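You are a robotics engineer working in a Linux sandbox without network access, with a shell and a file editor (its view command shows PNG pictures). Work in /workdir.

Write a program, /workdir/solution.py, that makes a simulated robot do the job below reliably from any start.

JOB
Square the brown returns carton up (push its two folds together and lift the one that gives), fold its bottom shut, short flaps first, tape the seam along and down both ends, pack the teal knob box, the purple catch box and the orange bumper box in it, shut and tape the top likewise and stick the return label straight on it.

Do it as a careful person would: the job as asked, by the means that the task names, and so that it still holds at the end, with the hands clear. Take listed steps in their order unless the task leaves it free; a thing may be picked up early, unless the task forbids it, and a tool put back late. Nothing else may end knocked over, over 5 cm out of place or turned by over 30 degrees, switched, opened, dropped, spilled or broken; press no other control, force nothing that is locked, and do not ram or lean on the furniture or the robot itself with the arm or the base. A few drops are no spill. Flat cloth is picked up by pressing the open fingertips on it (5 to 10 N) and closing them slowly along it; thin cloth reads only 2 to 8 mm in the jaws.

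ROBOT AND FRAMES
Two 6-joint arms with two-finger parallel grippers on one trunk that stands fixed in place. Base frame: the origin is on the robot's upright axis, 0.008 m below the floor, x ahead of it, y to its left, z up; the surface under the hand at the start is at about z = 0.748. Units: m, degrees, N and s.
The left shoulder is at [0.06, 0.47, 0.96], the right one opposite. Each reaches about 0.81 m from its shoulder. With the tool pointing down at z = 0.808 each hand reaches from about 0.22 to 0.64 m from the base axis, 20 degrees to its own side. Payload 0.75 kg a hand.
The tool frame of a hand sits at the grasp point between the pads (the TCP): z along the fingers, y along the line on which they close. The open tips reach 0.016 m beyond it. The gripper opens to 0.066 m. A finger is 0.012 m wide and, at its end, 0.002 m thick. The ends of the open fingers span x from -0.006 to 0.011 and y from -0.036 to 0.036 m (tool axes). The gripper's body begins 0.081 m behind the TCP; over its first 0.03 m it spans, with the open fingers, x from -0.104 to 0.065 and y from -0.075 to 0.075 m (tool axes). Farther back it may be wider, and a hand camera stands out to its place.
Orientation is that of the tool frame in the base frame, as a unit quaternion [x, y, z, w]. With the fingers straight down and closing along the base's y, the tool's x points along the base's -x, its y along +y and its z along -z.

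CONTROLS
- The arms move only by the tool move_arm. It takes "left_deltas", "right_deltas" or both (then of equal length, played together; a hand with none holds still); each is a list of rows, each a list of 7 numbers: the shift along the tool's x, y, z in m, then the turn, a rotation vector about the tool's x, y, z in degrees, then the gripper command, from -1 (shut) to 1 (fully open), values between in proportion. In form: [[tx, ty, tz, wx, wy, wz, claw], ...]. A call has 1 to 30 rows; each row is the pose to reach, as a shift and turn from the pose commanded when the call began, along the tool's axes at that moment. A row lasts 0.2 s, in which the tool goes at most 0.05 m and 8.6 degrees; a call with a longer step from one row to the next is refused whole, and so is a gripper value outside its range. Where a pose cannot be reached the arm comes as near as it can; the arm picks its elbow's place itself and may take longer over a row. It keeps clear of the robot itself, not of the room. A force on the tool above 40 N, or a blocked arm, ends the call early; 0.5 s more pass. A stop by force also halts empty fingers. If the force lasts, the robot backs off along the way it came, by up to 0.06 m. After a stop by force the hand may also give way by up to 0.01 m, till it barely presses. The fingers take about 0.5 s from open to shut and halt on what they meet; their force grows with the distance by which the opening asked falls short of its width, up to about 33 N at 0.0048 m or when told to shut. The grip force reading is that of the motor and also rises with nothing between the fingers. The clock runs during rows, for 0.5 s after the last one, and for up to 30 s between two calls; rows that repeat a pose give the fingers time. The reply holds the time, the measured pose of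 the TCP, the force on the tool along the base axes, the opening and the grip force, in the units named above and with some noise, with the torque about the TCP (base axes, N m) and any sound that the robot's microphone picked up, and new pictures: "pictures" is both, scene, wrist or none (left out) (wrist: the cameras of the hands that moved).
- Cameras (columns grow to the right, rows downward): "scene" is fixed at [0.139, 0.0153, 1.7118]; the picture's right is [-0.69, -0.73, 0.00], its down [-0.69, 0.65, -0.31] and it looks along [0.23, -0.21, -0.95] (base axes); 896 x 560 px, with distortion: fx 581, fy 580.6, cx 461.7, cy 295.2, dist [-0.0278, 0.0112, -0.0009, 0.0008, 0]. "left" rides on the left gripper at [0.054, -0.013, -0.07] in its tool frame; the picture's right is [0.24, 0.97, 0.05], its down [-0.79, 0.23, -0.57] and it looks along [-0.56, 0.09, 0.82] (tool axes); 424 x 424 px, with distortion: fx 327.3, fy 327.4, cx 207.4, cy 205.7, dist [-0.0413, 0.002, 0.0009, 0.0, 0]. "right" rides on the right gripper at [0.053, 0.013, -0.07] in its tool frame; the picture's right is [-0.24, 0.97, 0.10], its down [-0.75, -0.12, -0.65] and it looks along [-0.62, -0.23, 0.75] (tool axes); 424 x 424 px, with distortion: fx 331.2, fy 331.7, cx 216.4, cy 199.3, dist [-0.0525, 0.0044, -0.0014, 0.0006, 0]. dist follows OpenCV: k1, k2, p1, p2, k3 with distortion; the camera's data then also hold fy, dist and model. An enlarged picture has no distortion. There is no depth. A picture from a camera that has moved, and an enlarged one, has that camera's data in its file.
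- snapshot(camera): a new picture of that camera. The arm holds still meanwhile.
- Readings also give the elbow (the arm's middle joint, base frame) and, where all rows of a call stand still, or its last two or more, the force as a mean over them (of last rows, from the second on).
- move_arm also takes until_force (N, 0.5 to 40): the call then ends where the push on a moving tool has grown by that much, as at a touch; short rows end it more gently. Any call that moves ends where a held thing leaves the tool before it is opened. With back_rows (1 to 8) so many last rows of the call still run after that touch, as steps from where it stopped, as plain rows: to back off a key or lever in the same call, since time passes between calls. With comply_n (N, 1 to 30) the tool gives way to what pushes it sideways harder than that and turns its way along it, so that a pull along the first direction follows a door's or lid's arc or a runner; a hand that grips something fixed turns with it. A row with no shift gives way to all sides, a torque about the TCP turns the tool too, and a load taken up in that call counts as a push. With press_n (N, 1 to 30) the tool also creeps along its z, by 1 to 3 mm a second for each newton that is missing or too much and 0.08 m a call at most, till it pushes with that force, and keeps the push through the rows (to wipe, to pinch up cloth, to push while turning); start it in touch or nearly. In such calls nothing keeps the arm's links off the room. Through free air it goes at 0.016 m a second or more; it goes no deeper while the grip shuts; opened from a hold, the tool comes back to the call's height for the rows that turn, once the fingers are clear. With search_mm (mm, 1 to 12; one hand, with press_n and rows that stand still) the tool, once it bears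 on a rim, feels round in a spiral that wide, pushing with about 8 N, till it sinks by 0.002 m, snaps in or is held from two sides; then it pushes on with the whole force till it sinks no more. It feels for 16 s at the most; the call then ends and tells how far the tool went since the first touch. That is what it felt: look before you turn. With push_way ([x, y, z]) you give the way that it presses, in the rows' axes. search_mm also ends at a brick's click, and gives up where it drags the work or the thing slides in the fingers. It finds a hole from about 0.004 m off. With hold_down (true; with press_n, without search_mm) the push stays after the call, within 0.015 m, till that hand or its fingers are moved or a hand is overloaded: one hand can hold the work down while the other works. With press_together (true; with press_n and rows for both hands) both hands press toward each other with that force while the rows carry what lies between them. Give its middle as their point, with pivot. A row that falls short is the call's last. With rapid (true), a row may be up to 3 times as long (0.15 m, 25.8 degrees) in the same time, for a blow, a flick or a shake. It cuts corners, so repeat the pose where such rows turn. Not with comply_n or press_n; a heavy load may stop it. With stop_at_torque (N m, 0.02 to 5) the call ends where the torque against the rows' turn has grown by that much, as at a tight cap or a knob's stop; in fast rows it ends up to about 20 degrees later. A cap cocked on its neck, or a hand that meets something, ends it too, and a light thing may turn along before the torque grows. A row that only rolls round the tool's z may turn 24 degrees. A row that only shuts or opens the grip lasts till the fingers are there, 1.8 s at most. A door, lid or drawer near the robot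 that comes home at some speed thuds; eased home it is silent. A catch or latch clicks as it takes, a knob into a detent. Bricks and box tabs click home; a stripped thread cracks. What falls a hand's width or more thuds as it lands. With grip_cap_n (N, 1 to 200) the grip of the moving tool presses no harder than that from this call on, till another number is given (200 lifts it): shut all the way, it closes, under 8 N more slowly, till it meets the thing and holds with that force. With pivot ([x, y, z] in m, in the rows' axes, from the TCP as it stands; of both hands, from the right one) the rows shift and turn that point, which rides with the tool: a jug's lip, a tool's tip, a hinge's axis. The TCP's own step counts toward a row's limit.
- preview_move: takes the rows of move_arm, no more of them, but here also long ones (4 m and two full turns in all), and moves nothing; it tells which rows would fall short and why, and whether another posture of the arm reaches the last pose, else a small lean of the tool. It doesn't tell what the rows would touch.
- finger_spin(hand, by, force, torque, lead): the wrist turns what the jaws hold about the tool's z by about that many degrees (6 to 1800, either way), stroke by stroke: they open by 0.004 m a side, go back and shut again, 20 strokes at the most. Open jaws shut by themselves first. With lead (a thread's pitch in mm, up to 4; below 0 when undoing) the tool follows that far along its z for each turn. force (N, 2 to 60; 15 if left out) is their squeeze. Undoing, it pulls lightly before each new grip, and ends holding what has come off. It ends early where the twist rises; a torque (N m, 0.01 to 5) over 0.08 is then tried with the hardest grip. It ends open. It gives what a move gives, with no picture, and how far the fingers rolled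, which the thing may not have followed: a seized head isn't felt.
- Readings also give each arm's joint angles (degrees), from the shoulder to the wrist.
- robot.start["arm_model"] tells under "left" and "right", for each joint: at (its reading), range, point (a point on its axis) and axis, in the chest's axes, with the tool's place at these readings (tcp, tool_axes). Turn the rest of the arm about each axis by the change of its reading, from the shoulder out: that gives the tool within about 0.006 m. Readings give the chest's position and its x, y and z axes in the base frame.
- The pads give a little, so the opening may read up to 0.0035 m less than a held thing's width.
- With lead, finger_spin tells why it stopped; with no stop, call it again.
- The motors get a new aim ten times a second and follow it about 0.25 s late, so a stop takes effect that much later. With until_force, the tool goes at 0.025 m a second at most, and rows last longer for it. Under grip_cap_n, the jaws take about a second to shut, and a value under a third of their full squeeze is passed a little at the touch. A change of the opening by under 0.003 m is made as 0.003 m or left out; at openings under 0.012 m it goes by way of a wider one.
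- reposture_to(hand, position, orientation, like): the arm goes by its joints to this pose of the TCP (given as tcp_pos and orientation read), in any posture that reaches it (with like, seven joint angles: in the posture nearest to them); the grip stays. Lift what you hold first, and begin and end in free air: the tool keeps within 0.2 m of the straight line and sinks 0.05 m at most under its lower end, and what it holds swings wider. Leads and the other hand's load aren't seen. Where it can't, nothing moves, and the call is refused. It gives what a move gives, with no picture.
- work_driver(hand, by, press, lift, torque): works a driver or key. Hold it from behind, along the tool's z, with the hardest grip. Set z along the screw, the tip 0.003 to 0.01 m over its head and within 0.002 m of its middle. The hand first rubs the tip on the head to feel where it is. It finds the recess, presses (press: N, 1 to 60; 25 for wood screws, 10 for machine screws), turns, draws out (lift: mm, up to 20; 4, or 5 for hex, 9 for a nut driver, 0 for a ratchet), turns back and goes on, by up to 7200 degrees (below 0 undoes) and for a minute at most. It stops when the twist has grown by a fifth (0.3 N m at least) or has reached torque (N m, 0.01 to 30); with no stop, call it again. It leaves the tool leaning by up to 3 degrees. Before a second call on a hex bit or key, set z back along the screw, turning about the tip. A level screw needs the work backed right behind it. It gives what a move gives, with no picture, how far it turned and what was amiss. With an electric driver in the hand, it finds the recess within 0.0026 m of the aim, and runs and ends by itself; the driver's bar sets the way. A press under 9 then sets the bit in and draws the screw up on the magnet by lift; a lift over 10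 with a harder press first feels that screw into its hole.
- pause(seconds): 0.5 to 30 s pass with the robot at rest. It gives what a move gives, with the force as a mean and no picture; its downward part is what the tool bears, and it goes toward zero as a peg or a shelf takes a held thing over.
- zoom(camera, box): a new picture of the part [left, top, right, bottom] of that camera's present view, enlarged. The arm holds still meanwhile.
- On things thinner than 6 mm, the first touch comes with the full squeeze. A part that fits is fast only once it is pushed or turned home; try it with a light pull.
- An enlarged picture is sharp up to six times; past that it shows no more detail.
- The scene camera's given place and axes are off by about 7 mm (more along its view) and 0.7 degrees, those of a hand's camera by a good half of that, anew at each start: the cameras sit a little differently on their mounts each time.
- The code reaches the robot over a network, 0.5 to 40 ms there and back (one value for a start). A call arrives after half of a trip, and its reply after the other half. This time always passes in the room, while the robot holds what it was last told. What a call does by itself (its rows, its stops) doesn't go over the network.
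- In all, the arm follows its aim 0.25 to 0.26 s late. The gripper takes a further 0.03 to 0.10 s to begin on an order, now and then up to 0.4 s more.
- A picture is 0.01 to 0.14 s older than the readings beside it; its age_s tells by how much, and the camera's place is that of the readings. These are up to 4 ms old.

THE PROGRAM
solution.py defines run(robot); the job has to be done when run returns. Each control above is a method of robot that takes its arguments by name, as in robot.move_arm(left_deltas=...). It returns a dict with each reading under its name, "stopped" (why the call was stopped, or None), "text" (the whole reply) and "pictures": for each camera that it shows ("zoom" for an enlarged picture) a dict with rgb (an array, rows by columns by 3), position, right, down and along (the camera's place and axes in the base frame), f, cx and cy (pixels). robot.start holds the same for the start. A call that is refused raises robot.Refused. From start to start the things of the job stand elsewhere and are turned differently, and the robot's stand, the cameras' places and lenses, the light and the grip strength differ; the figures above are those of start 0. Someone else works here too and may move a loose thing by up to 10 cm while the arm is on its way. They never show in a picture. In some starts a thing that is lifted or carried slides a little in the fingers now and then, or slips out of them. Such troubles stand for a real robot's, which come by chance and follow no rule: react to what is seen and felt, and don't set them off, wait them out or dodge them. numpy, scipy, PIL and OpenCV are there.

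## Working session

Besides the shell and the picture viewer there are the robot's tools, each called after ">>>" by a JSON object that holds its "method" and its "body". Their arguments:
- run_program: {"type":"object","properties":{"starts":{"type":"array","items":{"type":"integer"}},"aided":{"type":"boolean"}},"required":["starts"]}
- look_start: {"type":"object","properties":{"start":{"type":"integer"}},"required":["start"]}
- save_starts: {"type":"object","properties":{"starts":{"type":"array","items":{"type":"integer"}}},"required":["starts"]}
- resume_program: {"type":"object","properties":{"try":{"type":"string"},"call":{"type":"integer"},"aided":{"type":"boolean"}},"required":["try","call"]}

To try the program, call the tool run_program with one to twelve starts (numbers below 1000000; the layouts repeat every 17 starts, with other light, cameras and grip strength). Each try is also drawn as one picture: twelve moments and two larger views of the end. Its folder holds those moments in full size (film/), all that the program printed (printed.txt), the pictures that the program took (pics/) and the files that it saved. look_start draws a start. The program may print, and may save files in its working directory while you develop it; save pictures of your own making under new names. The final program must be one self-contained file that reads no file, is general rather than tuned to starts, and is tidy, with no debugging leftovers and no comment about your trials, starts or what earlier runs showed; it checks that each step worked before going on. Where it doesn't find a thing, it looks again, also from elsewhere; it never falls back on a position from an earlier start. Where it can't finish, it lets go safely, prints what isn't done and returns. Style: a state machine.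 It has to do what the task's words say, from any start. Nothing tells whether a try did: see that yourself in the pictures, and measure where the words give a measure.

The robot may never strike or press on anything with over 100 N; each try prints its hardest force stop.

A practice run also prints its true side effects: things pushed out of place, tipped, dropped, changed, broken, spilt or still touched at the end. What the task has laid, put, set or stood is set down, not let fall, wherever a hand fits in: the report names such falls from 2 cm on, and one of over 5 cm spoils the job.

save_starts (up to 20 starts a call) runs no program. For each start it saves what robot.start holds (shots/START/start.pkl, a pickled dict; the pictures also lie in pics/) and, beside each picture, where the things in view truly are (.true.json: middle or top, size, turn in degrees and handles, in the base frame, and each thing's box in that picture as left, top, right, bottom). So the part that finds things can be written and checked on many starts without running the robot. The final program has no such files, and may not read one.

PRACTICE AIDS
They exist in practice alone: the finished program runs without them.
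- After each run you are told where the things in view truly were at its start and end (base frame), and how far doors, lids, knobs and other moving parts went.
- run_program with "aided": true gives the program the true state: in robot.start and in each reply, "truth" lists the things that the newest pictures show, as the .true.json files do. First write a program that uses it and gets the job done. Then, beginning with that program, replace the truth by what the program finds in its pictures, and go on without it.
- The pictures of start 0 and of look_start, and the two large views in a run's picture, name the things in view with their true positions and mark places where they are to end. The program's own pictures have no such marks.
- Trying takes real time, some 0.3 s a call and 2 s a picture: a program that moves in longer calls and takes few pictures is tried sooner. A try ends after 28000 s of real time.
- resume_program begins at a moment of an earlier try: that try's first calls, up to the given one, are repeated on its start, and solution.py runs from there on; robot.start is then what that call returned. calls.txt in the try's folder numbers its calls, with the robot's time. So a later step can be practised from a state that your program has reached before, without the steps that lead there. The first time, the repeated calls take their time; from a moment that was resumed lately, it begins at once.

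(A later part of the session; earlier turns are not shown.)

```bash
cd /workdir && cat src/p5_things.py src/p9_tape.py
```

```text
# ---------------------------------------------------------------- the things of the job
# A thing's parameters begin with x, y, yaw and the height of what it rests on.

BOARD = 0.0035
HALF_LENGTH, HALF_WIDTH, HALF_HEIGHT = 0.11, 0.075, 0.0507  # of the carton, between its creases
FLAP = 0.075
FOLD_HEIGHT = 0.0087  # of the flat carton's upper crease

LABEL_HALF, LABEL_HEIGHT = vec(0.057, 0.038, 0.0002), 0.075
FEEDER = Slab(vec(0.0295, 0, 0.0372), np.eye(3), vec(0.0545, 0.06, 0.0372))  # from under the label's middle
LEAFLET = Slab(turn(1, -62) @ vec(0.1485, 0, -0.001), turn(1, -62), vec(0.1485, 0.21, 0.001))  # from its foot

# The tape gun's frame: x runs to its nose and z along its roller.
GUN_HALF_THICKNESS = 0.029
GUN_HANDLE = Slab(vec(-0.093, -0.017, 0), np.eye(3), vec(0.06, 0.011, 0.015))
GUN_ROLL, GUN_ROLLER = vec(0.036, 0.009, 0), vec(0.141, -0.051, 0)
ROLL_RADIUS, ROLLER_RADIUS = 0.054, 0.012


def pose_of(params):
    return params[[0, 1, 3]], turn(2, params[2])


def flat_shape():
    """The flat carton, from the middle of its lower long wall."""
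    left, slit, right = -HALF_LENGTH, 2 * HALF_WIDTH - HALF_LENGTH, 2 * HALF_WIDTH + HALF_LENGTH
    low, high, edge = 2 * BOARD, FOLD_HEIGHT + BOARD, HALF_HEIGHT + FLAP
    lines = [((left, -HALF_HEIGHT, low), (left, HALF_HEIGHT, low), 10), ((right, -edge, high), (right, edge, high), 22)]
    for side in (-1, 1):
        lines += [((slit, side * edge, high), (right, side * edge, high), 18),
                  ((left, side * edge, BOARD), (slit, side * edge, BOARD), 10),
                  ((left, side * HALF_HEIGHT, BOARD), (left, side * edge, BOARD), 6),
                  ((slit, side * HALF_HEIGHT, high), (slit, side * edge, high), 10),
                  ((slit - BOARD, side * HALF_HEIGHT, high), (slit - BOARD, side * edge, high), 10)]
    body = Slab(vec(HALF_WIDTH, 0, 0), np.eye(3), vec(HALF_WIDTH + HALF_LENGTH, edge, BOARD))
    return assemble([line_outline(vec(*a), vec(*b), n) for a, b, n in lines] + [solid(body)])


def feeder_shape():
    label = Slab(LABEL_HEIGHT * Z, np.eye(3), LABEL_HALF)
    return assemble([sheet_outline(label, (20, 14)), slab_outline(FEEDER, (8, 8, 5))])


def gun_shape():
    parts = [slab_outline(GUN_HANDLE, (16, 3, 4))]
    for side in (-Z, Z):
        parts += [ring_outline(GUN_ROLL + 0.024 * side, ROLL_RADIUS, 36),
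                  ring_outline(GUN_ROLL + 0.0255 * side, 0.038, 28),
                  ring_outline(GUN_ROLLER + 0.026 * side, ROLLER_RADIUS, 16)]
    for centre, radius, half in ((GUN_ROLL, ROLL_RADIUS, 0.024), (GUN_ROLLER, ROLLER_RADIUS, 0.026)):
        parts += [solid(Slab(centre, turn(2, angle), vec(0.96 * radius, 0.255 * radius, half)))
                  for angle in range(0, 180, 30)]
    return assemble(parts)


GUN_SHAPE = gun_shape()


def rigid(shape):
    return lambda params: assemble([shape], *pose_of(params))


def scaled_box(size):
    """The model of a small box, whose fifth parameter scales its usual size."""
    return lambda params: assemble([slab_outline(Slab(size * params[4] / 2 * Z, np.eye(3), size * params[4] / 2),
                                                 (8, 5, 3))], *pose_of(params))


def tint(rgb, hue):
    """From 0 to 1, how strongly pixels have a hue, given by its middle and width."""
    hsv = cv2.cvtColor(rgb.astype(np.float32), cv2.COLOR_RGB2HSV)
    return np.exp(-(wrap(hsv[..., 0] - hue[0]) / hue[1]) ** 4) * hsv[..., 1] ** 3 * (hsv[..., 2] > 40)


def colour_patches(rgb, hue, allowed):
    """Masks round the middles of the three clearest box-sized patches of a hue."""
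    colour = cv2.morphologyEx(tint(rgb, hue) * allowed, cv2.MORPH_CLOSE, np.ones((15, 15)))
    colour = cv2.GaussianBlur(colour, None, 8) - cv2.GaussianBlur(colour, None, 16)
    peaks = np.argsort(-colour * (colour == cv2.dilate(colour, np.ones((21, 21)))), axis=None)[:3]
    rows, columns = np.indices(colour.shape)
    return [np.hypot(rows - row, columns - column) < 7 for row, column in zip(*np.unravel_index(peaks, colour.shape))]


class Thing:
    """Something on the table: its model, where it was last seen and how it is found.

    `top` is the height of its plainest edges, `yaws` the ways it may be turned, `hue` its
    colour if it is told by that, `enough` how well the views must show it, `least_x` the least x
    at which it is looked for and `stray` how far from where it was last seen.
    """

    def __init__(self, name, model, top, yaws, hue=None, enough=0.42, least_x=0.17, stray=0.25):
        self.name, self.model, self.top, self.yaws, self.hue = name, model, top, yaws, hue
        self.enough, self.least_x, self.stray = enough, least_x, stray
        self.params = None

    @property
    def pose(self):
        return pose_of(self.params)

    @property
    def outline(self):
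        return self.model(self.params)

    @property
    def slabs(self):
        return self.outline.slabs

    def guesses(self, views, table, others):
        """Likely parameters, from sliding the outline over the whole table at each yaw."""
        plan = plan_view(views, table + self.top)
        field = cv2.resize(edge_field(plan, 1), None, fx=0.5, fy=0.5, interpolation=cv2.INTER_AREA)
        spots = level_grid(PLAN_LOW - 0.0015, (1, 1), table, 0.003)[:field.shape[0], :field.shape[1]]
        allowed, scale = spots[..., 0] > self.least_x, 1
        for slab in others:
            allowed &= distance_to(slab, spots) > 0.008
        if self.params is not None:
            allowed &= np.linalg.norm(spots - self.pose[0], axis=2) < self.stray
            scale = self.params[4]
        areas = colour_patches(plan.rgb[::2, ::2], self.hue, allowed) if self.hue else [allowed]
        peaks = []
        for yaw in self.yaws:
            outline = self.model(vec(0, 0, yaw, 0, scale))
            level = (abs(outline.points[:, 2] - self.top) < 0.012) & (abs(outline.tangents[:, 2]) < 0.95)
            reach = math.ceil(abs(outline.points[level, :2]).max() / 0.003)
            down, across, _ = outline.tangents[level].T
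            kernel = np.zeros((2 * reach + 1, 2 * reach + 1, 2), np.float32)
            rows, columns = (outline.points[level, :2] / 0.003 + reach).round().astype(int).T
            kernel[rows, columns] = np.c_[across ** 2 - down ** 2, 2 * across * down]
            scores = sum(cv2.filter2D(field[..., i], -1, kernel[..., i]) for i in (0, 1))
            for area in areas:
                best = np.unravel_index(np.where(area, scores, -np.inf).argmax(), scores.shape)
                peaks.append((scores[best], vec(*spots[best][:2], yaw, table, scale)))
        guesses = []
        for _, guess in sorted(peaks, key=lambda peak: -peak[0]):
            if all(np.linalg.norm((guess - other)[:3] / (0.015, 0.015, 8)) > 1 for other in guesses):
                guesses.append(guess)
        return guesses[:4]

    def find(self, views, table, others):
        """Updates the parameters from the views; tells how well they show the thing (0: not at all)."""
        fitter = Fitter(self.model, views, others)
        leeway = vec(0.01, 0.01, 4, 0, 0.05 if self.hue and self.params is None else 0)
        fit = None if self.params is None else fitter.refine(self.params, leeway)
        if fit is None or fitter.support(fit) < 1.4 * self.enough:
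            other = max((fitter.locate([guess], leeway, 0.02) for guess in self.guesses(views, table, others)), key=fitter.support)
            if fit is None or fitter.support(other) > 1.15 * fitter.support(fit):
                fit = other
        LOG("find", self.name, fit, fitter.support(fit))
        if fitter.support(fit) < self.enough:
            return 0
        self.params = fit
        return fitter.support(fit)


FLAT = "flat carton"
GUN, LABEL, GUIDE = FIXTURES = ("tape gun", "return label", "leaflet")
TEAL, PURPLE, ORANGE = BOXES = ("teal knob box", "purple catch box", "orange bumper box")


def things_of_the_job():
    return {thing.name: thing for thing in (
        Thing(FLAT, rigid(flat_shape()), 0.008, np.arange(-135, -44, 1.2), enough=0.22, stray=0.14),
        Thing(GUN, rigid(assemble([GUN_SHAPE], GUN_HALF_THICKNESS * Z)), 0.052, range(-90, 91, 2), enough=0.26),
        Thing(LABEL, rigid(feeder_shape()), LABEL_HEIGHT, range(-60, 61, 3), enough=0.35, stray=0.14),
        Thing(GUIDE, rigid(sheet_outline(LEAFLET, (12, 40))), 0.002, np.arange(-25, 26, 1.2), enough=0.24, least_x=0.45),
        Thing(TEAL, scaled_box(vec(0.09, 0.052, 0.036)), 0.036, range(0, 180, 5), (178, 24)),
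        Thing(PURPLE, scaled_box(vec(0.1, 0.05, 0.034)), 0.034, range(0, 180, 5), (278, 36)),
        Thing(ORANGE, scaled_box(vec(0.08, 0.045, 0.03)), 0.03, range(0, 180, 5), (27, 18)))}


def table_height(points):
    """The height under which most features lie on the table, the flat carton or the label."""
    heights = np.arange(0.72, 0.765, 0.0005)
    counts = [np.exp(-((points[:, 2] - level - heights[:, None]) / 0.002) ** 2).sum(1)
              for level in (0, FOLD_HEIGHT + BOARD, LABEL_HEIGHT)]
    return heights[np.sqrt(counts).sum(0).argmax()]


def table_edge(views, table, slabs):
    """The x of the table's near edge ahead of the right arm: the farthest strong line across."""
    plan = plan_view(views, table)
    tone = cv2.GaussianBlur(np.log(plan.rgb.astype(np.float32) + 25), None, 1.5)
    shown = cv2.erode(plan.rgb.max(2), np.ones((15, 15)))
    contrasts = []
    for slant in np.arange(-0.2, 0.2, 0.01):
        lines = level_grid((0.16, -0.5), (0.42, 0.3), table, 0.004)
        lines[..., 0] += slant * (lines[..., 1] + 0.15)
        bare = (sample(shown, plan.project(lines)) > 0) & np.all([distance_to(s, lines) > 0.02 for s in slabs], axis=0)
        step = sample(tone, plan.project(lines + 0.004 * X)) - sample(tone, plan.project(lines - 0.004 * X))
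        contrasts.append((np.minimum(np.linalg.norm(step, axis=2), 0.6) * bare).sum(1) / (bare.sum(1) + 30))
    contrast = np.max(contrasts, axis=0)
    return 0.16 + 0.004 * np.flatnonzero(contrast >= 0.75 * contrast.max())[-1]


# ---------------------------------------------------------------- taping

GUN_WEIGHT = 4.4
GUN_GRIP = vec(-0.044, -0.017, -0.014)  # where the fingertips take the handle
GUN_HANG = GUN_GRIP - (0.003, 0, 0)  # where they hold it once it hangs
GUN_CREEP = 0.007  # how far it has slid on in them by the time it is laid down
GUN_BALLS = np.array([(x, -0.017, 0, 0.02) for x in (-0.135, -0.1, -0.065, -0.03)]
                     + [(*(GUN_ROLL + 0.028 * heading(way)), 0.032) for way in range(0, 360, 72)]
                     + [(0.11, -0.033, 0, 0.022)] + [(*(GUN_ROLLER + z * Z), 0.015) for z in (-0.016, 0.016)])
WALL = END_FACE + ROLLER_RADIUS
TAPE_DOWN = 0.053
HANDIEST_SPOT = vec(0.345, -0.165, -33)  # x, y and yaw of the carton that suit both arms' reach best

# Lifted by its handle, the gun swings in the fingers until the handle meets the hand's camera.
GUN_IN_HAND = aim(0, 51).T
HELD_GUN = Cargo(GUN, 2 * GUN_HANDLE.half[1], GUN_WEIGHT, np.c_[(GUN_BALLS[:, :3] - GUN_HANG) @ GUN_IN_HAND.T, GUN_BALLS[:, 3]],
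                 -GUN_IN_HAND @ GUN_HANG, GUN_IN_HAND @ (GUN_ROLLER - GUN_HANG), GUN_IN_HAND[:, 2])

# A stroke of the roller has stations (along, up, lean) on the way in, on the carton and on the
# way out, the force with which it bears (along, up), the rips that are heard if the tape takes
# and the spots (along, up) where the tape is then seen. Bearing on an end wall makes the gun
# twist in the jaws, so there the hand twists against that.
Stroke = namedtuple("Stroke", "way_in run way_out force rips spots twist", defaults=[0])
UP_FAR_END = Stroke([(WALL + 0.035, -0.03, 0), (WALL + 0.02, -TAPE_DOWN, 0)],
                    [(WALL - 0.003, -TAPE_DOWN, 0), (WALL - 0.003, -0.006, 2)], [(WALL + 0.005, 0, 3), (WALL, 0.032, 6)],
                    (-4.5, 0), 2, [(END_FACE + 0.001, up) for up in (-0.015, -0.035)], 6)
FAR_SEAM = Stroke([(0.097, 0.032, 8)], [(0.097, ROLLER_RADIUS, 8), (0.025, ROLLER_RADIUS, 8)], [(0.025, 0.034, 8)],
                  (0, -9), 2, [(along, 0.004) for along in (0.1, 0.08, 0.06, 0.04, 0.02)])
NEAR_SEAM = Stroke([(0.025, 0.034, 40)], [(0.03, ROLLER_RADIUS, 40), (-0.108, ROLLER_RADIUS, 52)], [(-0.112, 0.026, 56)],
                   (0, -10.5), 5, [(-along, 0.004) for along in (0, 0.02, 0.04, 0.06, 0.08, 0.1)])
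DOWN_NEAR_END = Stroke([(-WALL - 0.02, 0.022, 56), (-WALL - 0.02, -0.016, 57)],
                       [(-WALL, -0.016, 58), (-WALL, -TAPE_DOWN - 0.007, 58)],
                       [(-WALL - 0.025, -TAPE_DOWN + 0.005, 55), (-WALL - 0.025, 0.02, 48), (-WALL, 0.06, 35)],
                       (4.5, 0), 2, [(-END_FACE - 0.001, up) for up in (-0.015, -0.035)], -6)
FIRST_HALF, SECOND_HALF = [UP_FAR_END, FAR_SEAM], [NEAR_SEAM, DOWN_NEAR_END]
STROKES = FIRST_HALF + SECOND_HALF


class Taping:
    """One side's strokes: those still to be made, and those made, by whether the tape was heard to take."""

    def __init__(self):
        self.to_do, self.taken, self.missed = STROKES.copy(), [], []


def roller_at(carton, along, up, lean, roller):
    """The hand's waypoint with the roller, given in its axes, at a place on the carton and the gun leaning back."""
    nose = sin(lean) * carton.along - cos(lean) * Z
    axes = np.column_stack([nose, np.cross(nose, carton.across), -carton.across]) @ GUN_IN_HAND.T
    return Waypoint(carton.top(along, 0, up) - axes @ roller, axes, SHUT, bend=1 if lean < 25 else -1)


def roller_path(carton, strokes, roller=HELD_GUN.nose):
    return [roller_at(carton, *station, roller) for stroke in strokes for station in stroke.way_in + stroke.run + stroke.way_out]


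def sight_gun(bench):
    """Looks how far the gun has swung in the fingers, which sets its roller aside."""
    arm = bench.mover.arms[RIGHT]
    place, axes = bench.mover.true_pose(RIGHT)

    def pose(params):
        gun_axes = axes @ to_matrix(np.r_[0, params[2:]]) @ GUN_IN_HAND
        return place - gun_axes @ (GUN_HANG + params[0] * X + params[1] * Z), gun_axes

    views = [bench.eyes.scene(bench.things[CARTON].top(), 0.3), bench.eyes.wrist(LEFT)]
    gun, arm.cargo = arm.cargo, EMPTY
    fitter = Fitter(lambda params: assemble([GUN_SHAPE], *pose(params)), list(map(bench.eyes.correct, views)), bench.others())
    arm.cargo = gun
    swung, = fitter.search([vec(0, 0, swing, 0) for swing in range(-24, 13)], blur=0.002)
    fit = fitter.refine(swung, vec(0.003, 0.003, 2, 2))
    origin, gun_axes = pose(fit)
    aside = ((origin + gun_axes @ GUN_ROLLER - place) @ axes - gun.nose) @ gun.upside
    LOG("gun", fit, fitter.support(fit), aside)
    if fitter.support(fit) > 0.22:
        arm.cargo = gun._replace(nose=gun.nose + aside * gun.upside)


def flap_holds(carton):
    """Ways for the open left fingertips to come down on both long flaps and press them shut."""
    for along, pitch in itertools.product((-0.04, -0.055, -0.07), (45, 40, 35)):
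        yield [Waypoint(carton.top(along, 0, up), aim(carton.yaw - 12, pitch), claw, -press * Z) for up, claw, press in
               ((0.1, OPEN, 0), (0.045, OPEN, 0), (0.025, 0.6, 5), (0.004, 0.5, 13))]


def side_holds(carton):
    """Ways for the back of a left finger to press on the carton's top edge; its tip would pierce the board."""
    for swing, pitch in itertools.product((52, 47, 42), (19, 22)):
        down = Waypoint(carton.top(-0.02, 0.052, 0.005), aim(carton.yaw - swing, pitch, -90), SHUT, -11 * Z - carton.along)
        yield [moved(down, 0.06 * Z + 0.02 * carton.across), moved(down, 0.01 * Z), down]


def best_left_hold(mover, carton, ways):
    return easiest(ways(carton), lambda path: mover.ease(LEFT, path, (FLAT, CARTON)))


def work_ease(mover, carton):
    """Rates a place for the standing carton by how easily the hands fold and tape it there."""
    arm = mover.arms[RIGHT]
    cargo, arm.cargo = arm.cargo, EMPTY
    eases = [best_left_hold(mover, carton, ways)[1] for ways in (flap_holds, side_holds)]
    eases += [best_fold(mover, carton, side)[1] for side in (FAR_END, LEFT_SIDE)]
    arm.cargo = HELD_GUN
    eases += [mover.ease(RIGHT, roller_path(carton, half), (CARTON, GUN, *BOXES)) for half in (FIRST_HALF, SECOND_HALF)]
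    arm.cargo = cargo
    return min(eases)


def work_spot(bench, posture):
    """The standing carton at a place where the hands can fold and tape it."""
    return nearest_stand(bench, HANDIEST_SPOT, posture, lambda place: [bearing(RIGHT, place) - 80],
                         lambda carton: [carton.footprint(HAND_ROOM)], functools.partial(work_ease, bench.mover))


def gun_path(mover, params):
    """From above the gun's handle down to the grip on it."""
    origin, axes = pose_of(params)
    grips = [Waypoint(origin + axes @ GUN_GRIP + GUN_HALF_THICKNESS * Z, aim(params[2] + twist, pitch), 0.5)
             for twist in (0, 6, -6) for pitch in (55, 62, 70, 78)]
    return easiest(([moved(grip, 0.1 * Z), moved(grip, 0.04 * Z), grip] for grip in grips),
                   lambda path: mover.ease(RIGHT, path, (GUN, TABLE, CARTON)))[0]


def grip_gun(bench):
    mover = bench.mover
    mover.go(0.07, 2, **bench.approach(GUN, lambda: {RIGHT: gun_path(mover, bench.things[GUN].params)}))
    mover.grip(RIGHT, SHUT, 6, grip_cap_n=20)


def lift_gun(bench):
    """Lifts the gun in a grip that lets it swing onto its rest, then grips it with all force."""
    bench.lift(RIGHT, HELD_GUN, 0.09)
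    bench.mover.grip(RIGHT, SHUT, grip_cap_n=200)


def lay_gun(bench, params):
    mover = bench.mover
    mover.arms[RIGHT].cargo = EMPTY
    path = gun_path(mover, slid(params, -GUN_CREEP * heading(params[2])))
    mover.arms[RIGHT].cargo = HELD_GUN
    lowering = [moved(path[-1], up * Z)._replace(claw=SHUT) for up in (0.06, 0.01, 0)]
    mover.travel(right=lowering)
    mover.go(0.07, 2, right=lowering)
    mover.arms[RIGHT].cargo, bench.things[GUN].params = EMPTY, params
    bench.note(GUN)
    mover.grip(RIGHT, path[-1].claw)
    mover.go(right=path[::-1])


def roll(bench, stroke, taping):
    """Feels for the carton with the roller and runs it through a stroke; returns whether the tape was heard to take.

    A stroke that has missed before is made harder, and then a little to either side.
    """
    mover, carton, arm = bench.mover, bench.things[CARTON], bench.mover.arms[RIGHT]
    misses = taping.missed.count(stroke)
    twist = turn(2, stroke.twist * (1 + 0.7 * min(misses, 2)))
    sideways = (0, 0, 0.011, -0.011)[misses % 4]
    force = stroke.force[0] * carton.along + stroke.force[1] * Z
    mover.sounds.clear()
    mover.go(0.06, 2, right=roller_path(carton, [stroke], arm.cargo.nose)[:1])
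    sight_gun(bench)
    way_in, run, way_out = ([roller_at(carton, *station, arm.cargo.nose + sideways * arm.cargo.upside) for station in part]
                            for part in stroke[:3])
    mover.go(0.06, right=way_in)
    off = -mover.error(RIGHT) * Z * bool(stroke.twist)
    mover.go(0.06, 0, right=[moved(run[0], off)])

    def bear_on(waypoints, speed):
        mover.go(speed, right=[Waypoint(waypoint.place + off, waypoint.axes @ twist, SHUT, force) for waypoint in waypoints])

    for _ in range(8):
        bear_on(run[:1], 0.04)
        error, to_roller = mover.error(RIGHT), run[0].axes @ arm.cargo.nose
        above = (error + off) @ (to_roller / to_roller[2] if stroke.twist else Z)
        LOG("  bear", vec((error + off) @ carton.across, above))
        require(abs(above) < 0.021, "the roller has missed its place on the carton")
        miss = (-0.7 * above if stroke.twist else error[2] + 0.003) * Z - 0.6 * (error + off) @ carton.across * carton.across
        off += miss
        if np.linalg.norm(miss) < 0.003 or off @ unit(force) > 0.027:
            break
    TRACE(mover, bench, True, carton.top())
    bear_on(run, 0.015)
    TRACE(mover, bench, True, carton.top())
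    mover.check_hold(RIGHT)
    mover.go(0.06, 0, right=way_out)
    LOG("rips", mover.sounds.count("rip"))
    taken = mover.sounds.count("rip") >= stroke.rips
    (taping.taken if taken else taping.missed).append(stroke)
    return taken


def tape_seam(bench, taping):
    """Makes the strokes that are still to be made, while the left hand holds the carton."""
    mover = bench.mover
    mover.travel(right=roller_path(bench.things[CARTON], taping.to_do[:1]))
    ways = flap_holds if taping.to_do[0] in FIRST_HALF else side_holds
    hold = bench.approach(CARTON, lambda: {LEFT: best_left_hold(mover, bench.things[CARTON], ways)[0]})[LEFT]
    mover.go(0.05, 2, left=hold)
    require(mover.error(LEFT)[2] < 0.008, "the long flaps do not go down")
    bench.rivals = [bench.things[CARTON]]
    bench.note(CARTON, bench.things[CARTON].with_flaps(LONG_FLAPS, 90))
    bench.glance(CARTON, [LEFT])
    for stroke in taping.to_do.copy():
        if stroke == NEAR_SEAM and ways is flap_holds:
            lifted, hold = moved(hold[-1], 0.04 * Z), best_left_hold(mover, bench.things[CARTON], side_holds)[0]
            mover.go(0.08, left=[lifted, *hold])
            mover.change_wrist(RIGHT, roller_path(bench.things[CARTON], SECOND_HALF, mover.arms[RIGHT].cargo.nose))
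        taken = roll(bench, stroke, taping)
        if not taken:
            mover.go(0.06, 0, right=roller_path(bench.things[CARTON], [stroke])[:1])
            bench.glance(CARTON, [LEFT])
            taken = roll(bench, stroke, taping)
        carton = bench.things[CARTON]
        if stroke == FAR_SEAM and not carton.taped:
            require(taken, "the tape has not taken")
            bench.note(CARTON, Carton(carton.posture, carton.params, taped=True))
        taping.to_do.remove(stroke)
    mover.go(0.08, left=hold[::-1])
    bench.rivals = []


def looks_bare(carton, views, along, up):
    """Whether all views of a spot on the seam's line show it in the colour that the board has to its sides."""
    spot = carton.top(along, 0, up)
    points = spot + np.multiply.outer([(-0.013, -0.006, 0.006, 0.013), (-0.055, -0.043, 0.043, 0.055)], carton.across)
    contrasts = []
    for view in views:
        seen = view.sees(points)
        if seen.any(1).all() and unit(view.place - spot) @ (Z if up > 0 else np.sign(along) * carton.along) > 0.3:
            tone = np.log(sample(view.rgb, view.project(points)) + 10.0)
            tape, board = (np.median(tints[shown]) for tints, shown in zip(tone[..., 0] - tone[..., 2], seen))
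            contrasts.append(abs(tape - board))
    SPOT(round(max(contrasts, default=-1), 2))
    return max(contrasts, default=1) < 0.22


def missing_strokes(bench, taping):
    """Looks at the seam and at both ends; returns the strokes from the first to the last that has left no tape.

    Glare can hide tape, so a stroke that has twice been heard to take counts as done.
    """
    views = []
    for aside in (0, -20, 20):
        carton = bench.things[CARTON]
        for hand, end, swing in ((RIGHT, 1, -55), (LEFT, -1, 15)):
            bench.watch(carton.top(end * END_FACE), [hand], swing + aside, end * carton.along)
        carton = bench.look(CARTON)
        views += bench.views
        bare = [index for index, stroke in enumerate(STROKES) for spot in stroke.spots
                if taping.taken.count(stroke) < 2 and looks_bare(carton, views, *spot)]
        LOG("bare", bare, SPOT())
        if not bare:
            return []
    return STROKES[bare[0]:bare[-1] + 1]
```

```bash
cd /workdir && cat src/p6_bench.py; cat src/harness.py; cat exp/dev.py; cat build.sh
```

```text
# ---------------------------------------------------------------- the opened carton

CARTON, TABLE = "carton", "table"
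LYING, BOTTOM_UP, UPRIGHT = 90, 0, 180  # its postures, by its roll about its length
FAR_END, LEFT_SIDE, NEAR_END, RIGHT_SIDE = SIDES = range(4)  # a quarter turn apart
SHORT_FLAPS, LONG_FLAPS = [FAR_END, NEAR_END], [RIGHT_SIDE, LEFT_SIDE]
END_FACE = HALF_LENGTH + BOARD
TAPE_HALF = vec(END_FACE, 0.024, 0.0003)


class Carton:
    """The opened carton: x, y, yaw, table height, corner angle and its four upper flaps' angles.

    While it lies on a long wall, x and y are those of that wall's middle.
    """

    def __init__(self, posture, params, taped=False):
        self.posture, self.params, self.taped = posture, params, taped
        self.yaw, self.corner, self.flaps = params[2], params[4], params[5:]
        self.along, self.across = heading(self.yaw), heading(self.yaw + 90)
        self.centre, self.axes = pose_of(params)
        if posture == LYING:
            self.axes = self.axes @ turn(0, 90)
            self.centre += BOARD * Z + HALF_WIDTH * self.axes @ heading(self.corner)
        else:
            self.centre += (HALF_HEIGHT + BOARD / 2 + FLAP * (posture == BOTTOM_UP)) * Z

    def with_params(self, params):
        return Carton(self.posture, params, self.taped)

    def with_flaps(self, sides, angle):
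        return self.with_params(np.r_[self.params[:5], np.where(np.isin(SIDES, sides), angle, self.flaps)])

    def part_way(self, other, share):
        """The carton as it is, on a share of the way to another's place."""
        return self.with_params(np.r_[(self.params + share * (other.params - self.params))[:3], self.params[3:]])

    def toward(self, other, share, height):
        """The centre, at a height, and the yaw on a share of the way to another's place."""
        x, y, yaw = self.part_way(other, share).params[:3]
        return vec(x, y, height), yaw

    def top(self, along=0.0, across=0.0, up=0.0):
        """A point, from the middle of the upper face as it is when shut."""
        return self.centre + self.axes @ vec(along, across, up + HALF_HEIGHT + BOARD / 2)

    def footprint(self, spare=0.02):
        """The space that it takes up when standing, with some to spare."""
        return Slab(self.centre, self.axes, vec(END_FACE + spare, HALF_WIDTH + spare, 0.2))

    def hinge(self, side):
        """The middle of an upper flap's crease, and axes whose x points out of the carton."""
        if side in LONG_FLAPS:
            middle, axes, height = HALF_WIDTH * heading(self.corner + 90 * side - 90), turn(2, 90 * side), HALF_HEIGHT
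        else:
            middle, axes = HALF_LENGTH * heading(90 * side), turn(2, self.corner + 90 * side - 90)
            height = HALF_HEIGHT - BOARD
        return self.centre + self.axes @ (middle + axes @ vec(BOARD / 2, 0, height)), self.axes @ axes

    def outline(self):
        parts = [sheet_outline(Slab(self.top(up=0.002), self.axes, TAPE_HALF), (9, 2))] * self.taped
        for side in SIDES:
            hinge, axes = self.hinge(side)
            short = side in SHORT_FLAPS
            length, height, count = (HALF_WIDTH, HALF_HEIGHT - BOARD, 9) if short else (HALF_LENGTH, HALF_HEIGHT, 11)
            flap, bent = vec(BOARD / 2, length - BOARD * short, FLAP / 2), axes @ turn(1, -self.flaps[side])
            wall = Slab(hinge - height * axes[:, 2], axes, vec(BOARD / 2, length, height))
            parts += [slab_outline(wall, (0, count * (self.posture == UPRIGHT), 6)),
                      slab_outline(Slab(hinge + FLAP / 2 * bent[:, 2], bent, flap), (0, count, 7))]
            if self.posture != UPRIGHT:
                parts.append(slab_outline(Slab(hinge - (2 * height + FLAP / 2) * axes[:, 2], axes, flap), (0, count, 4)))
        return assemble(parts)

    @property
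    def slabs(self):
        return self.outline.slabs

    @property
    def looseness(self):
        """What a mishap may have changed in its shape."""
        if self.taped:
            return {}
        return {"corners": range(15, 125, 5)} if self.posture == LYING else {"flaps": np.flatnonzero(self.flaps < FOLDED)}

    def sighted(self, views, others, flaps=(), corners=()):
        """The carton as the views show it, and how well they do (0: not at all).

        The flaps named may be at any angle, and its corner angle any of those given.
        """
        fitter = Fitter(lambda params: self.with_params(params).outline, views, others)
        leeway = vec(0.01, 0.01, 4, 0, 3, *[3 * (self.posture != LYING and not self.taped)] * 4)

        def swept(params, index, values):
            return fitter.search([np.r_[params[:index], value, params[index + 1:]] for value in values], blur=0.002)[0]

        def settled(params):
            for side in flaps:
                params = swept(params, 5 + side, range(-12, 115, 3))
            return fitter.refine(params, leeway)

        starts = [np.r_[self.params[:4], corner, self.flaps] for corner in corners or [self.corner]]
        fit = settled(fitter.locate(starts, leeway, 0.024, (-3, 0, 3)) if corners else fitter.refine(self.params, leeway))
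        for radius, turns, step in ((0.01, (-3, 0, 3), 0.003), (0.03, (-8, -4, 0, 4, 8), 0.005), (0.14, range(-36, 37, 4), 0.008)):
            squared = [np.r_[fit[:4], 90, fit[5:]]] * bool(abs(fit[4] - 90) > 5)
            other = fitter.locate([fit, *squared], leeway, radius, turns, step, 2)
            if fitter.support(other) > fitter.support(fit) + fitter.doubt(other):
                fit = settled(other)
        LOG("carton", fit, fitter.support(fit))
        return self.with_params(fit), fitter.support(fit) * (fitter.support(fit) > 0.18)


# ---------------------------------------------------------------- the bench

SURVEY_JOINTS = {
    LEFT: [(-60, 15, 107, 77, 42, 29), (-53, 12, 93, 13, 60, -63), (-40, 9, 110, -44, 31, -23),
           (-14, -10, 139, -84, 29, -105), (-31, 29, 60, -59, 60, -119), (-17, 28, 62, -53, 76, -13),
           (-10, 2, 114, -37, 82, -2)],
    RIGHT: [(22, -23, 142, -52, 29, -72), (51, 25, 97, -82, 75, -54), (41, 18, 89, -9, 61, 67),
            (14, 14, 78, 45, 61, 120), (35, 24, 72, 16, 67, 33), (5, 20, 81, 59, 87, -2),
            (10, -30, 150, 78, 39, -5)]}


def block(low, high):
    return Slab((vec(*low) + high) / 2, np.eye(3), (vec(*high) - low) / 2)


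def easiest(choices, *ratings):
    """The first choice that is easy by all ratings, else the first whose worst rating is about the best; with that rating."""
    best, best_ease = None, -np.inf
    for choice in choices:
        ease, to_beat = np.inf, best_ease + 0.04
        for rate in ratings:
            if ease > to_beat:
                ease = min(ease, rate(choice))
        if ease > to_beat:
            best, best_ease = choice, ease
        if best_ease >= 0.6:
            break
    return best, best_ease


def alike(params, other, leeway=1):
    """Whether two places of a thing are much the same."""
    return np.linalg.norm((params - other)[:3] / (0.02, 0.02, 10)) < leeway


def bearing(hand, point):
    """The azimuth of a point from a hand's shoulder."""
    return azimuth_of(point - SHOULDER[hand])


class Bench:
    """What is known of the table and the things on it, and the looking that keeps it true."""

    def __init__(self, mover):
        self.mover, self.eyes = mover, Eyes(mover)
        self.things = things_of_the_job()
        self.table = self.edge = self.own_area = None
        self.survey_views = []
        self.views = []  # of the latest look
        self.rivals = []  # how else the carton may have ended up, should the present step go wrong
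        mover.obstacles["unknown"] = [block((0.1, -1, 0), (1.3, 1, 0.86)), block((0.6, -1, 0), (1.3, 1, 1))]

    def others(self, *names):
        return [slab for other in self.things if other not in names for slab in self.mover.obstacles.get(other, [])]

    def room(self, slabs, names):
        """The least gap between some slabs and the things named."""
        points = np.vstack([self.things[name].outline.points for name in names])
        return min(distance_to(slab, points).min() for slab in slabs)

    def box_ease(self, slabs):
        """Rates a space as easy if no box is in it, else as fairly so, since boxes can be moved."""
        return 0.61 - 0.08 * sum(self.room(slabs, [name]) < 0.002 for name in BOXES)

    def note(self, name, thing=None):
        """Records where a thing now is."""
        self.things[name] = thing or self.things[name]
        self.mover.obstacles[name] = self.things[name].slabs
        if name == CARTON:
            self.mover.obstacles.pop(FLAT, None)

    def survey(self):
        """Looks at the table from all round, calibrates the arms and cameras and finds the things."""
        views = self.survey_views
        aside = 8 * sin(5 * len(views)) * vec(1, 0, 0, 0, 0, 1)
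        for pair in zip(*SURVEY_JOINTS.values()):
            self.mover.travel(hold=2, **{h: [Waypoint(*forward(h, aside + q), OPEN)] for h, q in zip(HANDS, pair)})
            views += [self.eyes.wrist(hand) for hand in HANDS]
        self.park()
        views += [self.eyes.scene(vec(0.47, y, 0.75), 0.29) for y in (0.22, -0.1, -0.42)]
        self.table = table_height(self.eyes.calibrate(views))
        DUMP("survey", views)
        for name, thing in self.things.items():
            thing.params = None
            if not thing.find(views, self.table, self.others(name)):
                raise Setback(f"the {name} was not found")
            self.note(name)
        foot, facing = self.things[GUIDE].pose
        self.edge = min(table_edge(views, self.table, self.others(GUN)), foot[0] - 0.33,
                        *(self.things[name].outline.points[:, 0].min() for name in BOXES))
        corners = np.vstack([thing.outline.points[:, :2] for thing in self.things.values()])
        self.own_area = cv2.convexHull(np.vstack([corners, corners * (0, 1) + (self.edge, 0)]).astype(np.float32))
        border = max(self.things[name].params[1] for name in BOXES) + 0.06
        self.mover.obstacles[TABLE] = [block((0.15, -1, 0), (1.3, 1, self.table))]
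        self.mover.obstacles["unknown"] = [
            placed(Slab(LEAFLET.centre - 0.05 * LEAFLET.axes[:, 2], LEAFLET.axes, vec(0.15, 0.25, 0.05)), foot, facing),
            block((0.15, border, 0), (1.3, 1, self.table + 0.03)),
            block(self.things[LABEL].pose[0] + (-0.03, 0.08, 0), (1.3, 1, self.table + 0.08)),
            block(foot + (-0.05, 0.55, 0), (1.3, 1, self.table + 0.27)),
            block((foot[0] + 0.2, -1, 0), (1.3, 1, self.table + 0.3))]
        views.clear()

    def park(self, hands=HANDS):
        """Folds arms back to where they hide least of the table from the scene camera."""
        spots = level_grid((0.28, -0.6), (0.76, 0.36), 0.75, 0.05)
        goals = {}
        for hand in hands:
            arm = self.mover.arms[hand]
            choices = [vec(waist * MIRROR[hand][0], -35, 125, 0, 80, 0) for waist in range(0, -121, -20)]
            q = min(choices, key=lambda q: behind_balls(self.eyes.overview.place, spots, *arm.balls(q)).sum())
            if rows_apart(q, arm.q) > 2:
                goals[hand] = [Waypoint(*forward(hand, q), arm.claw, bend=1)]
        self.mover.travel(**goals)

    def watch(self, target, hands=HANDS, aside=0, facing=Z):
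        """Draws hands back to where their cameras show a place on a face and they hardly hide it."""
        around = target + level_grid((-0.12, -0.12), (0.13, 0.13), 0, 0.04)
        goals = {}
        for hand in hands:
            arm = self.mover.arms[hand]

            def cost(waypoint):
                slant = max(0.55 - unit(waypoint.place + waypoint.axes @ CAMERA_PLACE - target) @ facing, 0)
                q = inverse(hand, waypoint.place, waypoint.axes)
                hidden = behind_balls(self.eyes.overview.place, around, *arm.balls(q)).mean()
                return 2 * hidden + 3 * slant + abs((q - arm.q) / JOINT_STEP).max() / 60 - self.mover.ease(hand, [waypoint])

            choices = []
            for swing, pitch, distance in itertools.product((-35, -15, 5, 25), (36, 48, 60), (0.3, 0.4, 0.5)):
                azimuth = bearing(hand, target) - MIRROR[hand][0] * (swing + aside)
                axes = aim(azimuth, pitch + 34)
                choices.append(Waypoint(target - distance * aim(azimuth, pitch)[:, 2] - axes @ CAMERA_PLACE, axes, OPEN))
            if self.mover.ease(hand, best := [min(choices, key=cost)]) > 0:
                goals[hand] = best
        self.mover.travel(hold=2, **goals)

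    def middle(self, name):
        thing = self.things[name]
        return thing.top() if name == CARTON else np.mean([slab.centre for slab in thing.slabs], axis=0)

    def glance(self, name, hands, **loose):
        """Whether a thing is found in what the scene camera and some hands' cameras now show."""
        thing = self.things[name]
        views = [self.eyes.scene(self.middle(name), 0.3 if name in (FLAT, CARTON, GUN) else 0.2)]
        self.views = views = views + [self.eyes.wrist(hand) for hand in hands]
        DUMP(name.split()[0], views, thing=thing.params, posture=getattr(thing, "posture", None), taped=getattr(thing, "taped", None), others=self.others(name), loose=loose)
        if name == CARTON:
            thing, support = thing.sighted(views, self.others(name), **loose)
        else:
            support = thing.find(views, self.table, self.others(name))
        if support:
            self.note(name, thing)
        return support > 0

    def look(self, name, hands=HANDS, step_back=False, **loose):
        """Sees where a thing now is; from other places too, where the present views fail or surprise."""
        known, expected = self.things[name], self.things[name].params
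        for attempt in range(step_back, 4):
            if attempt > step_back:
                hands = self.mover.empty(HANDS)
            if attempt:
                self.watch(self.middle(name), hands, (0, 0, -20, 20)[attempt])
            if self.glance(name, hands, **loose) and (attempt or alike(self.things[name].params, expected)):
                return self.things[name]
            known.params = expected
            self.note(name, known)
        raise Setback(f"the {name} was not found")

    def approach(self, name, plan, watching=()):
        """Brings the hands to the start of a plan, made anew as long as the thing is seen to have moved.

        `plan` gives a list of waypoints for each hand; the last such plan is returned.
        A hand that has no part in it is parked, unless it is watching.
        """
        paths = plan()
        for _ in range(4):
            self.park(self.mover.empty(set(HANDS) - {*paths, *watching}))
            self.mover.travel(hold=2, **paths)
            expected, last_paths = self.things[name].params, paths
            found = self.look(name, self.mover.empty([*paths, *watching])).params
            paths = plan()
            if all(self.mover.arms[hand].ready_for(path) for hand, path in paths.items()):
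                return paths
            if alike(found, expected, 0.15):
                return last_paths
        raise Setback(f"the {name} does not stay in one place")

    def find_carton(self):
        """Looks which of its possible postures the carton has after a mishap."""
        guesses = [self.things[CARTON], *self.rivals] if CARTON in self.things else self.rivals
        if not guesses:
            return
        hands, middle = self.mover.empty(HANDS), guesses[-1].centre
        self.watch(middle, hands)
        views = [self.eyes.scene(middle, 0.35), *map(self.eyes.wrist, hands)]
        others = self.others(CARTON, FLAT)
        carton, support = max((guess.sighted(views, others, **guess.looseness) for guess in guesses), key=lambda fit: fit[1])
        flat = self.things[FLAT]
        if guesses[0].posture == LYING and not guesses[0].taped and flat.find(views, self.table, others) > support:
            self.things.pop(CARTON, None)
            self.mover.obstacles.pop(CARTON, None)
            self.note(FLAT)
        else:
            require(support, "the carton was not found")
            self.note(CARTON, carton)
        self.rivals = []

    def lift(self, hand, cargo, height):
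        """Makes sure that a hand has got hold of a thing, and lifts it."""
        self.mover.arms[hand].cargo = cargo
        self.mover.check_hold(hand)
        del self.mover.obstacles[cargo.name]
        start = self.mover.arms[hand].waypoint
        rises = ([moved(start, 0.015 * Z), moved(start, 0.035 * Z + by), moved(start, height * Z + by)]
                 for by in [NOUGHT] + [0.025 * heading(way) for way in range(0, 360, 45) if cargo.name in BOXES])
        self.mover.go(0.08, **{hand: easiest(rises, lambda path: self.mover.ease(hand, path[2:]))[0]})
        self.mover.check_hold(hand)

    def free_hands(self):
        """Sets the carton down, notes what has been dropped, and takes the hands up out of the work."""
        mover = self.mover
        carrying = [hand for hand in HANDS if mover.arms[hand].cargo.name == CARTON and mover.holding(hand)]
        if carrying:
            mover.let_down(carrying)
        for hand, arm in mover.arms.items():
            mover.anchor(hand)
            name = arm.cargo.name
            if name and not mover.holding(hand):
                if name != CARTON:
                    place, axes = arm.pose
                    self.things[name].params = np.r_[(place + axes @ arm.cargo.centre)[:2], self.things[name].params[2:]]
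                arm.cargo = EMPTY
                self.note(name)
            if arm.cargo is EMPTY:
                mover.shift(**{hand: 0.008 * Z})
                mover.grip(hand, OPEN if mover.opening(hand) > 0.001 else SHUT, grip_cap_n=200)
        for hand, arm in mover.arms.items():
            backs = [moved(arm.waypoint, 0.005 * Z - by * arm.pose[1][:, 2] * (arm.cargo is EMPTY)) for by in (0.05, 0.02)]
            rises = [[back, moved(back, up * Z)] for back in backs for up in (0.01, 0.03, 0.07, 0.12, 0.17)]
            if mover.clearance(hand, arm.q) < SAFE_GAP:
                mover.go(0.08, **{hand: easiest(rises, lambda path: mover.ease(hand, path[1:]))[0]})




# ======== DEV HARNESS
import pickle, time, json, traceback, base64, zlib, io
np.set_printoptions(precision=3, suppress=True, linewidth=220)
_log = open('log.txt', 'w'); _T = {'t': 0, 'n': 0, 'truth': {}, 'views': 0, 'w0': time.time()}
def LOG(*a):
    _log.write(f"[{_T['n']} {_T['t']:.0f}] " + ' '.join(f'{x:.3g}' if isinstance(x, (float, np.floating)) else '(' + ' '.join(f'{v:.3f}' if abs(v) < 2 and v else f'{v:.0f}' for v in x.ravel()) + ')' if isinstance(x, np.ndarray) else str(x) for x in a) + (TELL(a) if a[0] in ('carton', 'find', 'T') else '') + '\n'); _log.flush()
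def TELL(a):
    T = _T['truth']; o = []
    if a[0] == 'find':
        t = T.get({FLAT: 'c', GUN: 'red tape gun'}.get(a[1], a[1]))
        return f" | {t['centre']} {t['yaw']}" if t else ''
    for k, t in T.items():
        if 'now' in t and k[:2] == 'c ' and abs(t['now']) > 1.5 and 'back wall' not in k and 'right wall' not in k: o.append(''.join(w[0] for w in k.split()[1:3]).upper() + f"={t['now']:.0f}")
        elif k == 'c': o.append(f"{t['centre']} y{t['yaw']} t{t['tilt']}")
    return ' | ' + ' '.join(sorted(o)) if o else ''
def TRACE(mover, bench, shot=False, at=None):
    e = [((mover.true_pose(h)[0] - mover.arms[h].pose[0]) * 1000).round() + 0.0 for h in HANDS]
    if shot: bench.eyes.scene((mover.true_pose(LEFT)[0] + mover.true_pose(RIGHT)[0]) / 2 if at is None else at, 0.25)
    g, c, o = _T['truth'].get('red tape gun'), _T['truth'].get('c'), []
    if shot and g and c and mover.arms[RIGHT].cargo.name == GUN:
        k = bench.things[CARTON]; yaw = k.yaw + wrap(c['yaw'] - k.yaw, 180); al, ac = heading(yaw), heading(yaw + 90)
        mid = c['centre'] + ac * 0.0768 * np.sign((k.centre - c['centre']) @ ac) + 0.0525 * Z
        u = unit(vec(*g['centre']) - g['handles'][0]); v = unit(np.cross(u, ac)); rol = g['centre'] + 0.1295 * u - 0.0755 * v - mid
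        p, ax = mover.true_pose(RIGHT); nom = (p + ax @ HELD_GUN.nose - k.top()) @ k.axes; tr = vec(rol @ al, rol @ ac, rol[2])
        o = ['ROL', str((tr * 1000).round().astype(int).tolist()).replace(' ', ''), 'd', str(((tr - nom) * 1000).round().astype(int).tolist()).replace(' ', ''), f"lean{math.degrees(math.atan2(u @ al, -u[2])) - 10.4:.0f} t{g['tilt']} w{mover.opening(RIGHT) * 1000:.1f} g{mover.reading['right_grasp_force']:.0f}"]
    LOG('T' if shot else 't', *[str(x.astype(int).tolist()).replace(' ','') for x in e], *o)
class Spy:
    def __init__(s, r):
        s._r = r; s.Refused = r.Refused; s.start = r.start; s.note(r.start)
    def note(s, r):
        _T['t'] = r.get('time_s', _T['t'])
        if r.get('truth'): _T['truth'] = {**_T['truth'], **{t['name'].replace('brown returns carton', 'c').strip(): t for t in r['truth']}}
        if 'left_tcp_pos' in r:
            with open('readings.txt', 'a') as f: f.write(json.dumps([_T['n']] + [r.get(h + k) for h in HANDS for k in ('_tcp_pos', '_force', '_gripper_width')], default=list) + '\n')
        ex = {k: v for k, v in r.items() if not k.startswith(('left_', 'right_', 'chest')) and 'allow' not in k and 'taken' not in k and 'times;' not in k and k not in ('text', 'pictures', 'truth', 'time_s', 'arm_model', 'stops so far') and v is not None}
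        if ex: LOG('  !!', ex)
        return r
    def __getattr__(s, name):
        def call(**k):
            _T['n'] += 1
            if name in ('move_arm', 'pause'): _T['truth'] = {}
            return s.note(getattr(s._r, name)(**k))
        return call
def DUMP(tag, views, **extra):
    out = []
    for v in views:
        d = dict(v.__dict__); d['fields'] = {}; d['rgb'] = cv2.imencode('.png', v.rgb)[1]; out.append(d)
    if 'others' in extra: extra['others'] = [tuple(s) for s in extra['others']]
    pickle.dump((out, extra), open(f"look_{_T['n']:03d}_{tag}.pkl", 'wb'))
_view = Eyes.view
def _view2(s, *a):
    v = _view(s, *a); v.truth = _T['truth']; return v
Eyes.view = _view2
class _P(pickle.Pickler):
    def persistent_id(s, o):
        if isinstance(o, Spy): return ('robot',)
        if o is EMPTY: return ('g', 'EMPTY')
        if isinstance(o, type) and globals().get(o.__name__) is o: return ('g', o.__name__)
        if isinstance(o, Thing): return ('thing', o.name, o.params)
        if isinstance(o, np.ndarray) and o.dtype == np.uint8: return ('img', o.shape)
class _U(pickle.Unpickler):
    def persistent_load(s, k):
        if k[0] == 'robot': return s.robot
        if k[0] == 'g': return globals()[k[1]]
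        if k[0] == 'img': return np.zeros(k[1], np.uint8)
        t = things_of_the_job()[k[1]]; t.params = k[2]; return t
def SAVE(tag, obj):
    with open(f"state_{_T['n']:03d}.pkl", 'wb') as f: _P(f).dump((_T['n'], tag, obj))
    LOG('==== STATE', tag)
def RESTORE(robot):
    u = _U(io.BytesIO(zlib.decompress(base64.b64decode(STATE)))); u.robot = robot; _T['n'], tag, obj = u.load(); return tag, obj
_S = []
def SPOT(*a):
    if a: return _S.append(float(a[0]))
    o = _S.copy(); _S.clear(); return o
_play = Mover.play
def _play2(s, steps, *a, **k):
    _play(s, steps, *a, **k)
    if 'left_moment' in s.reading:
        with open('kp.txt', 'a') as f:
            for h in steps:
                p, ax = s.arms[h].sent; qr = s.read_joints(h)
                f.write(json.dumps([h, nearest(inverse(h, p + TIPS_PAST_TCP * ax[:, 2], ax), qr), qr, s.reading[h + '_force'], s.reading[h + '_moment'], _T['n']], default=list) + '\n')
Mover.play = _play2
_sb = Job.set_back
def _sb2(job, state, e):
    LOG('FAIL', '<'.join(f.name for f in traceback.extract_tb(e.__traceback__)[:0:-1] if f.name not in ('play', '_play2', 'require')), repr(e)[:150]); job.bench.eyes.scene(vec(0.42, -0.15, 0.8), 0.4); LOG('T')
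    if not isinstance(e, (Setback, job.mover.robot.Refused)): LOG(traceback.format_exc()[-400:]); return State.DONE
    return _sb(job, state, e)
Job.set_back = _sb2
def run(robot):
    robot = Spy(robot)
    if STATE: tag, job = RESTORE(robot); state = State[tag]
    else: job, state = Job(robot), State.SURVEY
    for _ in range(170):
        SAVE(state.name, job)
        if state.name in (STOP, 'DONE'): break
        state = job.advance(state)
    LOG('TODO', job.to_do)
def print(*a): LOG('PRINT', *a)
#!/bin/bash
# build.sh STOPSTATE [state.pkl] [extra.py] -> solution.py (dev)
cd /workdir; cat src/p?_*.py src/p9?_*.py src/harness.py > solution.py
python3 -c "
import sys,zlib,base64
print('STATE =', repr(base64.b64encode(zlib.compress(open(sys.argv[1],'rb').read()))) if len(sys.argv)>1 and sys.argv[1]!='-' else None)" $2 >> solution.py
echo "STOP = '$1'" >> solution.py
cat exp/dev.py $3 >> solution.py; python3 -m py_compile solution.py
```

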